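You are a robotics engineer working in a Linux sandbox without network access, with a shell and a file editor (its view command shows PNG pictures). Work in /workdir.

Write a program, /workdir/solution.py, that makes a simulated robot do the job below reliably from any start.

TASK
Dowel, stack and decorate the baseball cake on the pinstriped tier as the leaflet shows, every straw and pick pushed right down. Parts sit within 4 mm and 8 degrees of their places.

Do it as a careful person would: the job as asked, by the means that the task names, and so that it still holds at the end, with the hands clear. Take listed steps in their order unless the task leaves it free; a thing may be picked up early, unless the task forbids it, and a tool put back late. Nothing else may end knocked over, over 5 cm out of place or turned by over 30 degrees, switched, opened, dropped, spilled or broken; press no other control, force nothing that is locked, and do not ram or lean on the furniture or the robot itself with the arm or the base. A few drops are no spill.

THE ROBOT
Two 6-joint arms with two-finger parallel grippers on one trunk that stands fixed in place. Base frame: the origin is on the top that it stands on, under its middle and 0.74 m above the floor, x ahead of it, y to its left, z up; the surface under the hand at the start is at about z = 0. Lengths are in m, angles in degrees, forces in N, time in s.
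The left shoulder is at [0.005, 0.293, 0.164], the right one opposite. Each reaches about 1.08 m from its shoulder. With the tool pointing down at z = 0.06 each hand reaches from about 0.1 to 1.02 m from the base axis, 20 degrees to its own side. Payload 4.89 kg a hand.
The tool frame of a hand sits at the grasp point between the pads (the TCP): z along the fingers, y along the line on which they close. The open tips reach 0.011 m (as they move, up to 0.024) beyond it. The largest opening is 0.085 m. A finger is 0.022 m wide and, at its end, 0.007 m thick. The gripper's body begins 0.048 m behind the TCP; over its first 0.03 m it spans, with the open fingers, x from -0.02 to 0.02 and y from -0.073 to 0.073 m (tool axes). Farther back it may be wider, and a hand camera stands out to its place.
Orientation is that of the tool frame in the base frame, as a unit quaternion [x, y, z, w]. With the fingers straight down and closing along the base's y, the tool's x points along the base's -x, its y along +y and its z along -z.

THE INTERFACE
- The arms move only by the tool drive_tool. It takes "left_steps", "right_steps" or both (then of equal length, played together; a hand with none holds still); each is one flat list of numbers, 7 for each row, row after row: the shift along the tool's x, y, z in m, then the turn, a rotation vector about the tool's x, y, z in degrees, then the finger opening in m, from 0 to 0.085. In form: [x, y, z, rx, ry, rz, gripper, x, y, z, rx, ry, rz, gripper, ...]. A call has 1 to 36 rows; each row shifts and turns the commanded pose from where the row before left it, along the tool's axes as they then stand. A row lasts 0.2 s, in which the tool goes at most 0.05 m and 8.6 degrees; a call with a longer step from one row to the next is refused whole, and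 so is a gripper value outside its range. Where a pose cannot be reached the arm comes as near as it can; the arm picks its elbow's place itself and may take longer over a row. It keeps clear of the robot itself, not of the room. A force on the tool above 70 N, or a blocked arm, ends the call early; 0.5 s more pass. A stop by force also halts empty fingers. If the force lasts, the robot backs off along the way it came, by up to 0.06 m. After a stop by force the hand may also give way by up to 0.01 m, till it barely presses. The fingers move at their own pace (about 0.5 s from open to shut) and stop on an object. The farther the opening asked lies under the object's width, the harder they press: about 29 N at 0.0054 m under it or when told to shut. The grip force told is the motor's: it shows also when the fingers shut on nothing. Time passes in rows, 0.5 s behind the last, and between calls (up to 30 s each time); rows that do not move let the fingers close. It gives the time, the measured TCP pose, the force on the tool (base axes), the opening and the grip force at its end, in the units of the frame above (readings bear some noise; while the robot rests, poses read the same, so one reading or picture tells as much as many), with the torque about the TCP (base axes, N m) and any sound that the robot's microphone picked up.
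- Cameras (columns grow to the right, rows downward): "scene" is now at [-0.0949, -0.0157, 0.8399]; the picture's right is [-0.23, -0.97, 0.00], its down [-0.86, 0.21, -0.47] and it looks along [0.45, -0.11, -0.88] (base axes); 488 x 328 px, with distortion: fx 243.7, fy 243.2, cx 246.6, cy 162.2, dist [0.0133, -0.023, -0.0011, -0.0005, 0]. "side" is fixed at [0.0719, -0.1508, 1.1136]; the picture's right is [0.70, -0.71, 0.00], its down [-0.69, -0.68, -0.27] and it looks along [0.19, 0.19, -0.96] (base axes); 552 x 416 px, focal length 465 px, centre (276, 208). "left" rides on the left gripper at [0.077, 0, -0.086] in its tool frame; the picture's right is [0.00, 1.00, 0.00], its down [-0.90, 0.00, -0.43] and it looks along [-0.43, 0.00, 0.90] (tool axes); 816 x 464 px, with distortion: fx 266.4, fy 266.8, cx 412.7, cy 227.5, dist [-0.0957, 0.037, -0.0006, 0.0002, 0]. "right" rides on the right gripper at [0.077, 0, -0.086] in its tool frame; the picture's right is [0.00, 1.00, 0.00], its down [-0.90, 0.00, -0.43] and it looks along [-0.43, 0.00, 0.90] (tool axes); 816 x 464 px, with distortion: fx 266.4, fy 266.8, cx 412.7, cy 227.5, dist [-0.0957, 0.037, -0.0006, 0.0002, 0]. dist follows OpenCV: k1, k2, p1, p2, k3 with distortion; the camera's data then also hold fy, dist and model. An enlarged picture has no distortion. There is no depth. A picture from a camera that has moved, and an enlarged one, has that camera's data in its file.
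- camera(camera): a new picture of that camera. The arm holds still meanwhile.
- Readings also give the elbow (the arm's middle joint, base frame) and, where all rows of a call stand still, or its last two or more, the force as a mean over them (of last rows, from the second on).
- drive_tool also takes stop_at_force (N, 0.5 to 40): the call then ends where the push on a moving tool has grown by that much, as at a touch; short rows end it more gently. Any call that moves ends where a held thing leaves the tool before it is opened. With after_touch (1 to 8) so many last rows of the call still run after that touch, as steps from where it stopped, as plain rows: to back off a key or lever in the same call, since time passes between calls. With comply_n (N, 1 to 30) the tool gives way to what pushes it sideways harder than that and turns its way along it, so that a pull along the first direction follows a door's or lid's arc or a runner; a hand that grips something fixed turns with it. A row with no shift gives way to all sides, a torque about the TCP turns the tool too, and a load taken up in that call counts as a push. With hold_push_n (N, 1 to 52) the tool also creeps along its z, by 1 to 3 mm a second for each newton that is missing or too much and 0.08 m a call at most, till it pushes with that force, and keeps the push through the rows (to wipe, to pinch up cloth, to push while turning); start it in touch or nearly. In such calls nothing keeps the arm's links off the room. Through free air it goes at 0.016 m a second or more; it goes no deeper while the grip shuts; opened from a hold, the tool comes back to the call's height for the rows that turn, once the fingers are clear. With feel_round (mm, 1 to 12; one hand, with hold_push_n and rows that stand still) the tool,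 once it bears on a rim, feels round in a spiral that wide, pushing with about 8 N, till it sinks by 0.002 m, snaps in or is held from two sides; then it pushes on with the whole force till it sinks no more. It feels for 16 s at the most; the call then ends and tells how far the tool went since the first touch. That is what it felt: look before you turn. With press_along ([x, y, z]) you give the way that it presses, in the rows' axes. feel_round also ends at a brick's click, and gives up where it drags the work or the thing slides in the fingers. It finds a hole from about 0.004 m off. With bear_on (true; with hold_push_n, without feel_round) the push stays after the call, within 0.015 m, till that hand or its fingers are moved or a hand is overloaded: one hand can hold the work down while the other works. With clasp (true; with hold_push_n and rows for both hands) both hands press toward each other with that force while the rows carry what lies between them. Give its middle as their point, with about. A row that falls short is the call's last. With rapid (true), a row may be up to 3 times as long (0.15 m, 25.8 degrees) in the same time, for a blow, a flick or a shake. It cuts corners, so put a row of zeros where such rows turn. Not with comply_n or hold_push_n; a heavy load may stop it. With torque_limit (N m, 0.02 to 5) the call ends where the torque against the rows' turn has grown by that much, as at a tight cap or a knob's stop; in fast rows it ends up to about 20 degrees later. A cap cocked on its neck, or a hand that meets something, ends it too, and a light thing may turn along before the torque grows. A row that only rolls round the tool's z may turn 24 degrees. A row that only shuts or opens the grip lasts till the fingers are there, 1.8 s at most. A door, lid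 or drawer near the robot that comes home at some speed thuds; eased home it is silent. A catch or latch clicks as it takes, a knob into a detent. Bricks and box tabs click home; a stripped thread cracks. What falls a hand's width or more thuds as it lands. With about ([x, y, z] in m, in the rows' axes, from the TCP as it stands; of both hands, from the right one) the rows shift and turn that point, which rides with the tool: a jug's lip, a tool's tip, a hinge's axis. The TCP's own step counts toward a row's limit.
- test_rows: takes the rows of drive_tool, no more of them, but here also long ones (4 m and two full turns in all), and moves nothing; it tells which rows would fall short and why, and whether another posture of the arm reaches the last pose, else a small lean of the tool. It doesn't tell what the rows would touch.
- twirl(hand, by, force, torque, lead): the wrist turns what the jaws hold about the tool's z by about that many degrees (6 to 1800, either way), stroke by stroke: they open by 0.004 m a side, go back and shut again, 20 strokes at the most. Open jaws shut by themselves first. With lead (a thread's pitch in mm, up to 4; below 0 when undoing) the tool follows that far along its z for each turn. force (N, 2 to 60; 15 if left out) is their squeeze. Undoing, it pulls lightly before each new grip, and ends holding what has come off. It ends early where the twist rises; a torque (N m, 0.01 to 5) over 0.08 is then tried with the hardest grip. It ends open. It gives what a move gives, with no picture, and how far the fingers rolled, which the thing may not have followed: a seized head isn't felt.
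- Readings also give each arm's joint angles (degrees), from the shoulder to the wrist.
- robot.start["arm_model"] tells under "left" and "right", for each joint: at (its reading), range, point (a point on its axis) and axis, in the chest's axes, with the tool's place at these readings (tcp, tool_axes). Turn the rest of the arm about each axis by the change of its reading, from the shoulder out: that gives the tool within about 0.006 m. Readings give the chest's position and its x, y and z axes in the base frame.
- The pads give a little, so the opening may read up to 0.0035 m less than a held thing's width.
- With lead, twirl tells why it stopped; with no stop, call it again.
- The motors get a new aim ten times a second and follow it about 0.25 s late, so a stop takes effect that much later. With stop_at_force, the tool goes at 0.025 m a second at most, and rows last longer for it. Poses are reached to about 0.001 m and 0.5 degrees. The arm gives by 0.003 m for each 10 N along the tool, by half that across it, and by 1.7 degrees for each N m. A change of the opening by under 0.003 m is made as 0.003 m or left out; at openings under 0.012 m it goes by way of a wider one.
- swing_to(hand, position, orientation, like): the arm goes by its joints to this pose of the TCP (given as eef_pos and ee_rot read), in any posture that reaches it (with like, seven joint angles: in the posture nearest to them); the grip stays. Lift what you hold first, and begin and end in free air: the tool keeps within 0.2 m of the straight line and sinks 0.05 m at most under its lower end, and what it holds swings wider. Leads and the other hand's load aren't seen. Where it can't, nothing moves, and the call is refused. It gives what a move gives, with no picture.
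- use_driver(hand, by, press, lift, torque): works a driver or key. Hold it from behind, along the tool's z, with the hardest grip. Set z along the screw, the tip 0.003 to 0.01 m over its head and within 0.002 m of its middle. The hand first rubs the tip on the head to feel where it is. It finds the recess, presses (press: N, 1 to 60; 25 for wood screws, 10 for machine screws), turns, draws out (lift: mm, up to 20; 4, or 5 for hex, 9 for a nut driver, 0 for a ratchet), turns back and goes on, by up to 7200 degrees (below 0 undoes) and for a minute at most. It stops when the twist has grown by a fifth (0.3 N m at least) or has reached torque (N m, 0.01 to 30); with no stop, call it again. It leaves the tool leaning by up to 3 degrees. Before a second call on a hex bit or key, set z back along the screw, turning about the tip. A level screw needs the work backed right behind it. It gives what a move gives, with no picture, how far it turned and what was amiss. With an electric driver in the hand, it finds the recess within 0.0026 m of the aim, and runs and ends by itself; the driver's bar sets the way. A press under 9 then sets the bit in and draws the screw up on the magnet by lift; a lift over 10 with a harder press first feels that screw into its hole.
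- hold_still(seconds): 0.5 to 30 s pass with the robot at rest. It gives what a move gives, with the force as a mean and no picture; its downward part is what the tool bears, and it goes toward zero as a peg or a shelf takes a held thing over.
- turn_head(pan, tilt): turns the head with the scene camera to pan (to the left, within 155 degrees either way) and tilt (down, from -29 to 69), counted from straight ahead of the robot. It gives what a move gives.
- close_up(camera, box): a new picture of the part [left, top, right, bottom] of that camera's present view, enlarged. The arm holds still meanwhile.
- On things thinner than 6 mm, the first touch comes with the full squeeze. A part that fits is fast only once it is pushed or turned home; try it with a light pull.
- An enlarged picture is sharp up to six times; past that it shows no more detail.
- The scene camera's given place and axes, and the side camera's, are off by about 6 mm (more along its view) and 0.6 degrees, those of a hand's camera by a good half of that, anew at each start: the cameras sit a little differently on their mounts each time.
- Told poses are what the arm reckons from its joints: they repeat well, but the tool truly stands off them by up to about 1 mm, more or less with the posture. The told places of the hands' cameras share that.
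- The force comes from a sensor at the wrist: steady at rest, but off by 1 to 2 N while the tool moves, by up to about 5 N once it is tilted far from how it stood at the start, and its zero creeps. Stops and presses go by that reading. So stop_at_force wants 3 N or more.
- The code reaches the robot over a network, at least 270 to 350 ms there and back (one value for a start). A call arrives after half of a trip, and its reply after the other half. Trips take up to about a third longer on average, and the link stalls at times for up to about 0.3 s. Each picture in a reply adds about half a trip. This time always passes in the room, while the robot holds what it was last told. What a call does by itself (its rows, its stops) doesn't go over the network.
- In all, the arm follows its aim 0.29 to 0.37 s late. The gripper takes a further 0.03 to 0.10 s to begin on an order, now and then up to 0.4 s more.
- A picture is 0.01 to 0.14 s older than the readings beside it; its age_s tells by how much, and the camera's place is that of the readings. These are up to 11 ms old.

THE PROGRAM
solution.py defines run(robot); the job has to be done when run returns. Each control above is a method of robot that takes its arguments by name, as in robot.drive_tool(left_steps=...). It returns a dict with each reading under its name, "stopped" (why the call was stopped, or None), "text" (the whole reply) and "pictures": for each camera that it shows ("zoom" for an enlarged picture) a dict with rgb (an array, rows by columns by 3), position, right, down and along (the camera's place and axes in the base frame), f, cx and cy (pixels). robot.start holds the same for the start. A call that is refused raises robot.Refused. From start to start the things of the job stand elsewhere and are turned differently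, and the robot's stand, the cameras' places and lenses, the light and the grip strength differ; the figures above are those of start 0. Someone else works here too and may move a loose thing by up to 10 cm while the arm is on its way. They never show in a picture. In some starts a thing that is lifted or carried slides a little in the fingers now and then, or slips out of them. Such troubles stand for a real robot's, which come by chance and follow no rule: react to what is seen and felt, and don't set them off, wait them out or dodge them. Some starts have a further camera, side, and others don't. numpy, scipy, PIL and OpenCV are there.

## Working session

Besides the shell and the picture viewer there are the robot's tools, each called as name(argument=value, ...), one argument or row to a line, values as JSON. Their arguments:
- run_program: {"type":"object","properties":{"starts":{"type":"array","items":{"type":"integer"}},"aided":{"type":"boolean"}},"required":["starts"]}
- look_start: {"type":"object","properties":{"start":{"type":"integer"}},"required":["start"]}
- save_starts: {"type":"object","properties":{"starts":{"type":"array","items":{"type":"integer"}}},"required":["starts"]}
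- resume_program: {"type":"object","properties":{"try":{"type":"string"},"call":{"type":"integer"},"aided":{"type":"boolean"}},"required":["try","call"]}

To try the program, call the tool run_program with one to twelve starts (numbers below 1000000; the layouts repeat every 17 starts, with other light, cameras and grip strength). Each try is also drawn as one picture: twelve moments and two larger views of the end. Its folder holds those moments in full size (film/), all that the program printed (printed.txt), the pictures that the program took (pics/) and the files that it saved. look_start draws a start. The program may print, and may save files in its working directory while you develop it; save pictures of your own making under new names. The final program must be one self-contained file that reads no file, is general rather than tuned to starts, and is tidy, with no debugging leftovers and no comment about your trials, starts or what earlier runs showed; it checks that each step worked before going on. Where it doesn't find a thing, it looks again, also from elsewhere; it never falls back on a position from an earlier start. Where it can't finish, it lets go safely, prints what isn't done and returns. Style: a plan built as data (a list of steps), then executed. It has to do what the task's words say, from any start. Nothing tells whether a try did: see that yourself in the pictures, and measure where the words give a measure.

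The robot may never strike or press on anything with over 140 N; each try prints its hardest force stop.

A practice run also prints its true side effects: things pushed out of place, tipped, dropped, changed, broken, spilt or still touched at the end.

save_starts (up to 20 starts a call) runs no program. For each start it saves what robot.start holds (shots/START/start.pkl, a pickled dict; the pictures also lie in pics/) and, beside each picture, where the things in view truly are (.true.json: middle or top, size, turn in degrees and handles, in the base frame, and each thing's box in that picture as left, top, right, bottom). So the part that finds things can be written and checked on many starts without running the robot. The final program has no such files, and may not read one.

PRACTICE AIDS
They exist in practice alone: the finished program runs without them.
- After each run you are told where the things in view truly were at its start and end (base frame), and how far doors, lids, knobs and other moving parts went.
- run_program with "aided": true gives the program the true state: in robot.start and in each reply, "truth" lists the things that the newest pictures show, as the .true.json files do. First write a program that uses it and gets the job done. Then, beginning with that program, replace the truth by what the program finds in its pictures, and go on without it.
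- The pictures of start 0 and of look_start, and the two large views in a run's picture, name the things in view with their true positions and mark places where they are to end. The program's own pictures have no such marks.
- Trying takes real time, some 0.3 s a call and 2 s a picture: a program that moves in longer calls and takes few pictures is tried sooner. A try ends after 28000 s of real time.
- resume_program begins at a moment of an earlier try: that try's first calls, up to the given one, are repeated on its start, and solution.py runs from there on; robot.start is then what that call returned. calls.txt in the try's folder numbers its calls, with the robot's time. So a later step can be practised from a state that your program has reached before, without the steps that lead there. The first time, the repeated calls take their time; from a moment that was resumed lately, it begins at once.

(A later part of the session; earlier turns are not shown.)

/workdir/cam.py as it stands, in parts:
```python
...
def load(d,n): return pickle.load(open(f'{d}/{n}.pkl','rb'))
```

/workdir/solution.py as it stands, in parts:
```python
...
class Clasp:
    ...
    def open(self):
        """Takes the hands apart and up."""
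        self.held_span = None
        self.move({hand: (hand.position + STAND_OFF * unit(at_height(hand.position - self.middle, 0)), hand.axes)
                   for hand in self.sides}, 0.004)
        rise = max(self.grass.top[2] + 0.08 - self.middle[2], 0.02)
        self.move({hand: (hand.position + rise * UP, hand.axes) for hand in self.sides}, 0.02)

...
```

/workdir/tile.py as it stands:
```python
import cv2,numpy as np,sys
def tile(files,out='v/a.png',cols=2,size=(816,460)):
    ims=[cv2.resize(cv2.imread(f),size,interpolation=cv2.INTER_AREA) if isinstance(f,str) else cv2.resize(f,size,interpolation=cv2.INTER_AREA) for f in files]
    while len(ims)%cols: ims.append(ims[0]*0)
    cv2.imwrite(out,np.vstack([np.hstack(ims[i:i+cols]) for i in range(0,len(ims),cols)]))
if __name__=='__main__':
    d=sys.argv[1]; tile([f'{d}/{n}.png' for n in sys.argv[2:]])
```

```bash
cd /workdir; for s in 38 40 41 43; do echo "--- $s"; awk '/== red pennant/{f=1} f' runs/038_start$s/log.txt | cut -c1-200 | head -75; done; ls runs | grep -E "^03[0-3]"
```

```text
--- 38
 901 == red pennant
 901 stance right 1.9 0
 911 pre red pennant 0.82 1.0 [0.6 4.6]
 919 grip False 0.0036 34.3
 928 tip 0.36 [(-3.7, 0.43)] -1.0
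 928 hole 1.14 [-0.6 -0.3] 0.47
 931 tip 0.28 [(-0.1, 0.35), (-2.0, 0.89)] -0.2
 931 hole 1.14 [0. 0.] 0.42
 938 entry 3 [ 0.3 -0.  -8.8]
 944 home 23.2 True
 947 stands 0.34 1.0 [0.8 6.3]
 947 true  [ 0.4487 -0.4132  0.107 ]
 947 == yellow pennant
 947 stance right 0.4 0
 956 pre yellow pennant 0.62 1.0 [ 0.1 -4.1]
 963 grip False 0.0036 34.5
 970 tip 0.39 [(-3.3, 0.26)] 1.2
 970 hole 1.05 [-1.4 -0.4] 0.37
 974 tip 0.39 [(-2.4, 1.23)] 0.3
 974 hole 1.0 [0. 0.] 0.67
 980 entry 3 [-0.   0.8 -8.8]
 986 home 22.9 True
 990 stands 0.25 1.0 [-2.8 -6.7]
 990 TROUBLE the yellow pennant is not seen to be home
 990 == yellow pennant
 993 measure base 0.98 [-2.  0.]
 997 measure base 0.99 [ 0. -2.]
1000 measure base 0.99 [ 2. -2.]
1004 stands 0.41 0.0 [-0.7 -8.4]
1004 TROUBLE the yellow pennant is not seen to be home
1004 == yellow pennant
1007 measure base 0.96 [ 2. -2.]
1011 measure base 0.97 [0. 0.]
1014 measure base 0.95 [ 2. -2.]
1018 stands 0.39 0.0 [-2.3 -6.6]
1018 TROUBLE the yellow pennant is not seen to be home
1018 == yellow pennant
1021 measure base 0.95 [ 0. -2.]
1025 measure base 0.95 [-2. -2.]
1028 measure base 0.95 [-2.  0.]
1032 stands 0.41 0.0 [-2.5 -6.4]
1032 TROUBLE the yellow pennant is not seen to be home
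--- 40
 820 == red pennant
 820 stance right 7.5 8
 826 pre red pennant 0.75 1.0 [-2.1  5.2]
 834 grip False 0.0031 32.5
 848 tip 0.34 [(-4.0, 0.4)] -1.4
 848 hole 1.08 [0.4 0.7] 0.5
 851 tip 0.21 [(-2.4, 1.16)] -0.6
 851 hole 1.04 [-0.3 -0.2] 0.68
 858 entry 3 [-1.1  0.7 -8.5]
 863 home 24.1 True
 867 stands 0.17 0.83 [ 1.1 -6.9]
 867 TROUBLE the red pennant is not seen to be home
 867 == red pennant
 870 measure base 0.95 [0. 0.]
 874 stands 0.27 0.67 [0.8 6.4]
 874 == yellow pennant
 878 stance right 1.0 0
 882 pre yellow pennant 0.64 1.0 [ 2.9 -3.1]
 890 grip False 0.0031 32.7
 906 TROUBLE the yellow pennant has slipped out
 906 == yellow pennant
 916 measure rack 1.0 [0. 0.]
 923 measure base 0.98 [-2.  0.]
 923 stance right 0.7 0
 937 pre yellow pennant 0.03 0.0 [-4.9 -1.1]
 937 TROUBLE the yellow pennant is not where it was
 937 == yellow pennant
 941 measure rack 1.0 [0. 0.]
 946 measure base 0.97 [-2. -2.]
 946 stance right 0.5 0
 955 pre yellow pennant 0.03 0.0 [-5.6 -0.1]
 955 TROUBLE the yellow pennant is not where it was
 955 == yellow pennant
 960 measure rack 1.0 [0. 0.]
 964 measure base 0.96 [-2. -2.]
 964 stance right 0.5 0
 973 pre yellow pennant 0.03 0.0 [-5.7 -4.3]
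 973 TROUBLE the yellow pennant is not where it was
--- 41
 812 == red pennant
 812 stance right 0.3 0
 817 pre red pennant 0.68 1.0 [-1.7  4.5]
 825 grip False 0.004 26.4
 832 tip 0.37 [(-3.3, 0.51)] -1.6
 832 hole 1.16 [-0.3 -0.2] 0.4
 836 tip 0.24 [(0.2, 0.57), (-2.2, 1.17)] -0.1
 836 hole 1.14 [0. 0.] 0.4
 842 entry 3 [ 0.2  0.2 -8.1]
 848 home 23.0 True
 852 stands 0.43 0.95 [-1.4  6.2]
 852 true  [ 0.4045 -0.1539  0.107 ]
 852 == yellow pennant
 852 stance right 0.4 0
 859 pre yellow pennant 0.65 1.0 [-0.1 -4.5]
 866 grip False 0.0035 26.2
 873 tip 0.38 [(-4.1, 0.61)] 1.9
 873 hole 1.07 [-0.4 -0.6] 0.53
 877 tip 0.34 [(-0.1, 0.39), (-2.9, 1.06)] -0.4
 877 hole 1.1 [ 0.1 -0.1] 0.37
 883 entry 3 [ 0.5  0.  -8.3]
 889 home 23.2 True
 892 stands 0.27 1.0 [ 0.3 -6.2]
 892 true  [ 0.4045 -0.2899  0.107 ]
 892 == star
 892 stance right 0.3 0
 898 pre star 0.69 1.0 [-0.6 -0.2]
 905 grip False 0.0073 15.6
 912 tip 0.21 [(1.2, 0.3), (-1.5, 0.2)] 0.7
 912 hole 0.73 [-0.8 -0.3] 0.0
 915 tip 0.3 [(-0.1, 0.91), (-4.2, 0.97)] 0.1
 915 hole 0.86 [0.2 0.4] 0.33
 922 entry 3 [ 0.5  0.3 -8.2]
 927 home 22.0 True
 931 stands 0.77 1.0 [ 0.7 -1.7]
 931 true  [ 0.3513 -0.2223  0.247 ]
--- 43
 856 == red pennant
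 856 stance right 0.6 0
 864 pre red pennant 0.66 1.0 [0.5 4.6]
 872 grip False 0.0036 25.6
 880 tip 0.36 [(-4.3, 0.93)] 0.5
 880 hole 1.03 [-0.5  0. ] 0.75
 883 tip 0.26 [(0.8, 0.38), (-2.3, 1.08)] -0.2
 883 hole 1.14 [-0.2 -0.2] 0.37
 890 entry 3 [ 0.3  0.8 -7.7]
 895 home 23.2 True
 899 stands 0.37 1.0 [0.1 6.1]
 899 true  [ 0.4416 -0.057   0.107 ]
 899 == yellow pennant
 899 stance right 0.8 0
 906 pre yellow pennant 0.72 1.0 [-0.3 -2.6]
 913 grip False 0.004 26.0
 923 tip 0.64 [] -2.7
 923 hole 0.63 [-0.4 -0.2] 0.3
 926 tip 0.56 [] -2.6
 926 hole 0.64 [ 0.1 -0.1] 0.38
 931 entry 3 [-0.  0. -1.]
 933 entry 5 [-0.  0. -1.]
 937 tip 0.61 [] -2.6
 937 hole 0.48 [ 0.  -0.1] 0.33
 942 entry 3 [ 0.4 -0.7 -1. ]
 944 entry 5 [ 0.3 -0.5 -1. ]
 948 tip 0.6 [] -2.2
 948 hole 0.56 [ 0.1 -0.3] 0.43
 952 entry 3 [ 0.8 -0.4 -1.2]
 954 entry 5 [ 0.9 -0.4 -1.2]
 958 tip 0.56 [] -2.3
 958 hole 0.86 [-0.1 -0.2] 0.45
 962 entry 3 [ 0.1  0.3 -0.9]
 965 entry 5 [ 0.2  0.3 -0.9]
 969 tip 0.59 [] -2.4
 969 hole 0.59 [ 0.  -0.2] 0.37
 973 entry 3 [ 0.5  1.2 -1. ]
 975 entry 5 [ 0.5  1.2 -1. ]
 980 tip 0.6 [] -2.5
 980 hole 0.46 [0.1 0. ] 0.42
 984 entry 3 [-0.4 -1.3 -1. ]
 986 entry 5 [-0.4 -1.4 -1. ]
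 990 tip 0.56 [] -3.7
 990 hole 0.81 [ 0.2 -0.1] 0.37
 994 entry 3 [ 2.5 -0.2 -1.1]
 996 entry 5 [ 2.6 -0.2 -1.1]
1001 tip 0.57 [] -2.2
1001 hole 0.65 [ 0.1 -0.2] 0.4
1005 entry 3 [ 0.2  1.3 -1.1]
1007 entry 5 [ 0.2  1.2 -1.1]
1011 tip 0.59 [] -2.2
1011 hole 0.54 [ 0.2 -0.2] 0.33
1016 entry 3 [-1.   0.3 -1.3]
1018 entry 5 [-1.   0.7 -1.3]
1022 tip 0.6 [] -2.2
1022 hole 0.52 [ 0.  -0.1] 0.43
1027 entry 3 [-0.8  0.3 -1.2]
1029 entry 5 [-1.1  0.5 -1.3]
1033 tip 0.59 [] -2.2
1033 hole 0.59 [ 0.1 -0.3] 0.37
1038 entry 3 [-0.4 -1.7 -1.2]
1040 entry 5 [-0.6 -1.8 -1.2]
1044 tip 0.54 [] -2.0
1044 hole 0.81 [ 0.1 -0.1] 0.4
1049 entry 3 [ 0.9 -1.2 -1.2]
1051 entry 5 [ 0.8 -1.3 -1.2]
1062 tip 0.55 [] -1.2
1062 hole 0.67 [-0.5  0.6] 0.23
1066 tip 0.64 [(-4.0, 0.2)] -1.1
1066 hole 0.75 [0. 0.] 0.77
1070 entry 3 [ 0.2 -2.  -1.1]
1072 entry 5 [ 0.2 -2.3 -1.1]
1076 tip 0.54 [] -6.0
1076 hole 0.53 [0.1 0. ] 0.42
1081 entry 3 [-0.2 -0.2 -1.1]
030_start0
031_start1
031_start9
032_start0
033_start0
```

```bash
cd /workdir; cat t_v.py dv.py; python3 t_v.py 3 'runs/038_start41/079*' 'runs/038_start41/082*' 'runs/038_start41/083*' 'runs/038_start41/086*' 'runs/038_start41/080*' 'runs/038_start41/084*'
```

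```text
from dv import *
import sys
ims=[]
for pat in sys.argv[2:]:
    for f in sorted(glob.glob(pat)):
        v=lv(f); im=bgr(v); cv2.putText(im,f.split('start')[-1][:-4],(5,22),0,0.8,(0,0,255),2); ims.append(im)
c=int(sys.argv[1]); tile(ims,cols=c,size=(1632//c,928//c))
import os,pickle,cv2,numpy as np,glob
G={}
def load_src():
    src=''.join(open(f).read() for f in sorted(glob.glob('/workdir/src/p[0-9]*.py')))
    import types,sys
    m=types.ModuleType('sol'); sys.modules['sol']=m; open('/tmp/sol_all.py','w').write(src); exec(compile(src,'/tmp/sol_all.py','exec'),m.__dict__); return m
S=load_src(); S.note=S.keepv=lambda *a,**k:None
np.set_printoptions(precision=4,suppress=True,linewidth=170)
def lv(path):
    d=pickle.load(open(path,'rb')); v=S.View.__new__(S.View); v.__dict__.update(d['view']); v.rgb=np.ascontiguousarray(cv2.imdecode(v.rgb,1)[:,:,::-1]); v.extra={k:x for k,x in d.items() if k!='view'}
    if getattr(v,'grey',None) is None:
        v.grey=v.measure_grey()
        if 'first_' not in path and 'glance' not in path:
            h='left' if 'left.pkl' in path else 'right' if 'right.pkl' in path else None
            h=h or ('left' if 'straw' in path or 'rod' in path else 'right')
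            f=lv(os.path.dirname(path)+'/first_%s.pkl'%h); v.grey=f.grey
    return v
def bgr(v): return np.ascontiguousarray(v.rgb[:,:,::-1])
from tile import tile
import sim,os
def tw(s):
    w=sim.world(s%17,S.__dict__); return w
def of(w,k): return [t for t in w if t.kind==k]
FIRST=[d for d in sorted(glob.glob('runs/018_start*')+glob.glob('runs/020_start*'))]
D20=sorted(glob.glob('runs/020_start*'))
def sn(d): return int(d.split('start')[-1])
def mount_of(d):
    f=d+'/mount.pkl'
    if not os.path.exists(f):
        fs=sorted(glob.glob(d+'/cal*.pkl')); h=fs[0].split('_')[-1][:-4]
        pickle.dump((h,S.fit_mount([lv(x) for x in fs+[d+'/first_%s.pkl'%h]],of(tw(sn(d)),'base')[0])),open(f,'wb'))
    return pickle.load(open(f,'rb'))
```

View /workdir/v/a.png

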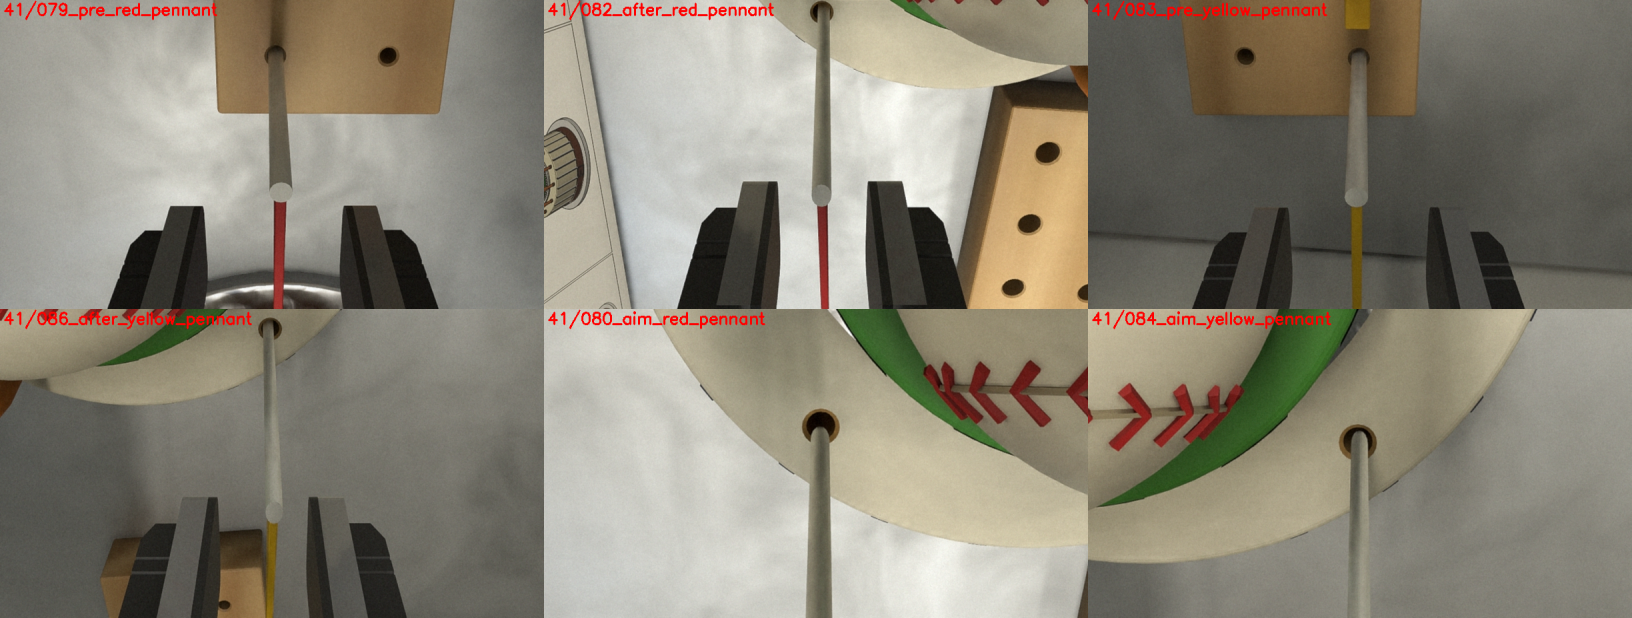

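```bash
cd /workdir; for s in 032 033; do echo "--- $s"; awk '/== red pennant/{f=1} f' runs/${s}_start0/log.txt | cut -c1-200 | head -30; done; grep -n "pennant'" runs/033_start0/solution.py | head; grep -n "FLAG_PLAY\|STICK_PINCH" runs/033_start0/solution.py; python3 - <<'E'
import json,glob
f=sorted(glob.glob('shots/0/**/*.true.json',recursive=True))
seen=set()
for x in f:
    d=json.load(open(x)); d=d['things'] if isinstance(d,dict) else d
    for t in d:
        if t['name'] not in seen and any(k in t['name'] for k in ('pennant','flag','star','pick','rack')): seen.add(t['name']); print(t)
E
```

```text
--- 032
--- 033
360:    'red pennant': Stick(0.135, 0.006, 0.003, 0.004, 0.022, 0.133, FLAG_CLOTH, 360),
361:    'yellow pennant': Stick(0.135, 0.006, 0.003, 0.004, 0.022, 0.133, FLAG_CLOTH, 360),
366:         ['candle'] * 5 + ['red pennant', 'yellow pennant', 'star'])
378:SHAPES['red pennant'] += FLAG
379:SHAPES['yellow pennant'] += FLAG
1140:    if kind in ('short straw', 'red pennant'):
2119:    *stick_steps('red pennant', 'base', PENNANT_HOLES[:1], -90),
2120:    *stick_steps('yellow pennant', 'base', PENNANT_HOLES[1:], 90),
1480:STICK_OPENING, STICK_PINCH, HOVER = 0.03, 0.005, 0.014
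1559:        hand.grip(kind.width - STICK_PINCH)
```

```bash
cd /workdir; for s in 030 032 033; do echo "--- $s"; grep -n -A12 "pennant" runs/${s}_start0/log.txt | cut -c1-200 | tail -40; cat runs/${s}_start0/printed.txt | tail -5; done; ls shots/0 shots/0/pics | head -20; ls runs/038_start41/film; tail -5 runs/038_start41/calls.txt
```

```text
--- 030
182:1234 == red pennant
183-1234 stance right 0.7 0
184:1244 pre red pennant 0.68 1.0 [-2.1  4.2]
185-1252 grip False 0.0039 24.2
186-1260 tip 0.38 [(-3.7, 0.82)] -2.0
187-1260 hole 1.11 [0.  0.3] 0.57
188-1268 entry False [ 0.2  0.  -4.6]
189-1274 home 23.9 True
190-1278 stands 0.38 1.0 [-0.1  6.8]
191-1278 true  [ 0.4107 -0.0102  0.107 ]
192:1278 == yellow pennant
193-1278 stance right 0.5 0
194:1285 pre yellow pennant 0.62 1.0 [ 2.8 -3.3]
195-1292 grip False 0.0039 25.6
196-1298 tip 0.36 [(-3.7, 0.59)] 2.1
197-1298 hole 1.04 [0.  0.2] 0.35
198-1307 entry False [-0.  -0.4 -4.4]
199-1313 home 23.7 True
200-1316 stands 0.33 1.0 [-0.9 -6.8]
201-1316 true  [ 0.4154 -0.1457  0.107 ]
202-1316 == star
203-1316 stance right 0.8 0
204-1325 pre star 0.89 1.0 [0.5 0.6]
205-1332 grip False 0.006 22.3
206-1338 tip 0.19 [(1.7, 0.19), (-0.2, 0.27), (-5.4, 0.28)] -1.6
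ball: the ball has slipped out
ball: the ball has slipped out
candle 5: the candle does not go down
candle 5: the candle does not go down
done
--- 032
--- 033
shots/0:
pics
start.pkl

shots/0/pics:
000_left.json
000_left.png
000_left.true.json
000_right.json
000_right.png
000_right.true.json
000_scene.json
000_scene.png
000_scene.true.json
000_side.json
000_side.png
000_side.true.json
00_0s.png
01_46s.png
02_85s.png
03_115s.png
04_148s.png
05_218s.png
06_279s.png
07_388s.png
08_494s.png
09_615s.png
10_852s.png
11_935s.png
359 927.1 s drive_tool
360 928.6 s drive_tool
361 930.8 s drive_tool
362 931.1 s close_up
363 934.5 s drive_tool
```

```bash
cd /workdir; python3 - <<'E'
import json,glob
f=sorted(glob.glob('shots/*/pics/*.true.json'))[:8]
seen=set()
for x in f:
    d=json.load(open(x)); d=d['things'] if isinstance(d,dict) else d
    for t in d:
        if t['name'] not in seen : seen.add(t['name']); print(json.dumps(t)[:400])
E
```

```text
{"name": "pinstriped tier", "centre": [0.359, -0.081, 0.054], "size": [0.244, 0.244, 0.107], "yaw": -88.0, "tilt": 0, "foot_top_z": [0.0, 0.107], "box": [167, -45, 399, 105]}
{"name": "grass tier", "centre": [0.398, 0.171, 0.031], "size": [0.132, 0.132, 0.062], "yaw": -90.0, "tilt": 0, "foot_top_z": [0.0, 0.062], "box": [443, -34, 552, 90]}
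{"name": "baseball tier", "centre": [0.427, -0.385, 0.039], "size": [0.094, 0.094, 0.078], "yaw": -58.0, "tilt": 0, "foot_top_z": [0.0, 0.078], "box": [-15, -8, 151, 101]}
{"name": "long dowel straw", "centre": [0.157, 0.104, 0.067], "size": [0.012, 0.012, 0.094], "yaw": 93.0, "tilt": 0, "foot_top_z": [0.02, 0.115]}
{"name": "short dowel straw", "centre": [0.148, 0.242, 0.049], "size": [0.012, 0.012, 0.058], "yaw": 93.0, "tilt": 0, "foot_top_z": [0.02, 0.078]}
{"name": "centre rod", "centre": [0.194, 0.245, 0.099], "size": [0.012, 0.012, 0.187], "yaw": 93.0, "tilt": 0, "foot_top_z": [0.005, 0.192]}
{"name": "bat candle", "centre": [0.159, -0.284, 0.063], "size": [0.013, 0.013, 0.086], "yaw": 118.0, "tilt": 0, "foot_top_z": [0.02, 0.106]}
```

```bash
cd /workdir; python3 t_v.py 3 'runs/038_start38/*after_red*' 'runs/038_start38/*after_yel*' 'runs/038_start40/*after_red*' 'runs/038_start43/*after_red*' 'runs/038_start43/*pre_yel*'; ls runs/038_start38/*pennant* runs/038_start43/*pennant* | head -40
```

```text
runs/038_start38/080_pre_red_pennant.pkl
runs/038_start38/081_aim_red_pennant.pkl
runs/038_start38/082_aim_red_pennant.pkl
runs/038_start38/083_after_red_pennant.pkl
runs/038_start38/084_pre_yellow_pennant.pkl
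runs/038_start38/085_aim_yellow_pennant.pkl
runs/038_start38/086_aim_yellow_pennant.pkl
runs/038_start38/087_after_yellow_pennant.pkl
runs/038_start38/094_after_yellow_pennant.pkl
runs/038_start38/101_after_yellow_pennant.pkl
runs/038_start38/108_after_yellow_pennant.pkl
runs/038_start38/w_red_pennant.world
runs/038_start43/082_pre_red_pennant.pkl
runs/038_start43/083_aim_red_pennant.pkl
runs/038_start43/084_aim_red_pennant.pkl
runs/038_start43/085_after_red_pennant.pkl
runs/038_start43/086_pre_yellow_pennant.pkl
runs/038_start43/087_aim_yellow_pennant.pkl
runs/038_start43/088_aim_yellow_pennant.pkl
runs/038_start43/089_aim_yellow_pennant.pkl
runs/038_start43/090_aim_yellow_pennant.pkl
runs/038_start43/091_aim_yellow_pennant.pkl
runs/038_start43/092_aim_yellow_pennant.pkl
runs/038_start43/093_aim_yellow_pennant.pkl
runs/038_start43/094_aim_yellow_pennant.pkl
runs/038_start43/095_aim_yellow_pennant.pkl
runs/038_start43/096_aim_yellow_pennant.pkl
runs/038_start43/097_aim_yellow_pennant.pkl
runs/038_start43/098_aim_yellow_pennant.pkl
runs/038_start43/099_aim_yellow_pennant.pkl
runs/038_start43/100_aim_yellow_pennant.pkl
runs/038_start43/101_aim_yellow_pennant.pkl
runs/038_start43/102_aim_yellow_pennant.pkl
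runs/038_start43/103_aim_yellow_pennant.pkl
runs/038_start43/104_aim_yellow_pennant.pkl
runs/038_start43/105_aim_yellow_pennant.pkl
runs/038_start43/106_aim_yellow_pennant.pkl
runs/038_start43/107_aim_yellow_pennant.pkl
runs/038_start43/108_aim_yellow_pennant.pkl
runs/038_start43/109_aim_yellow_pennant.pkl
```

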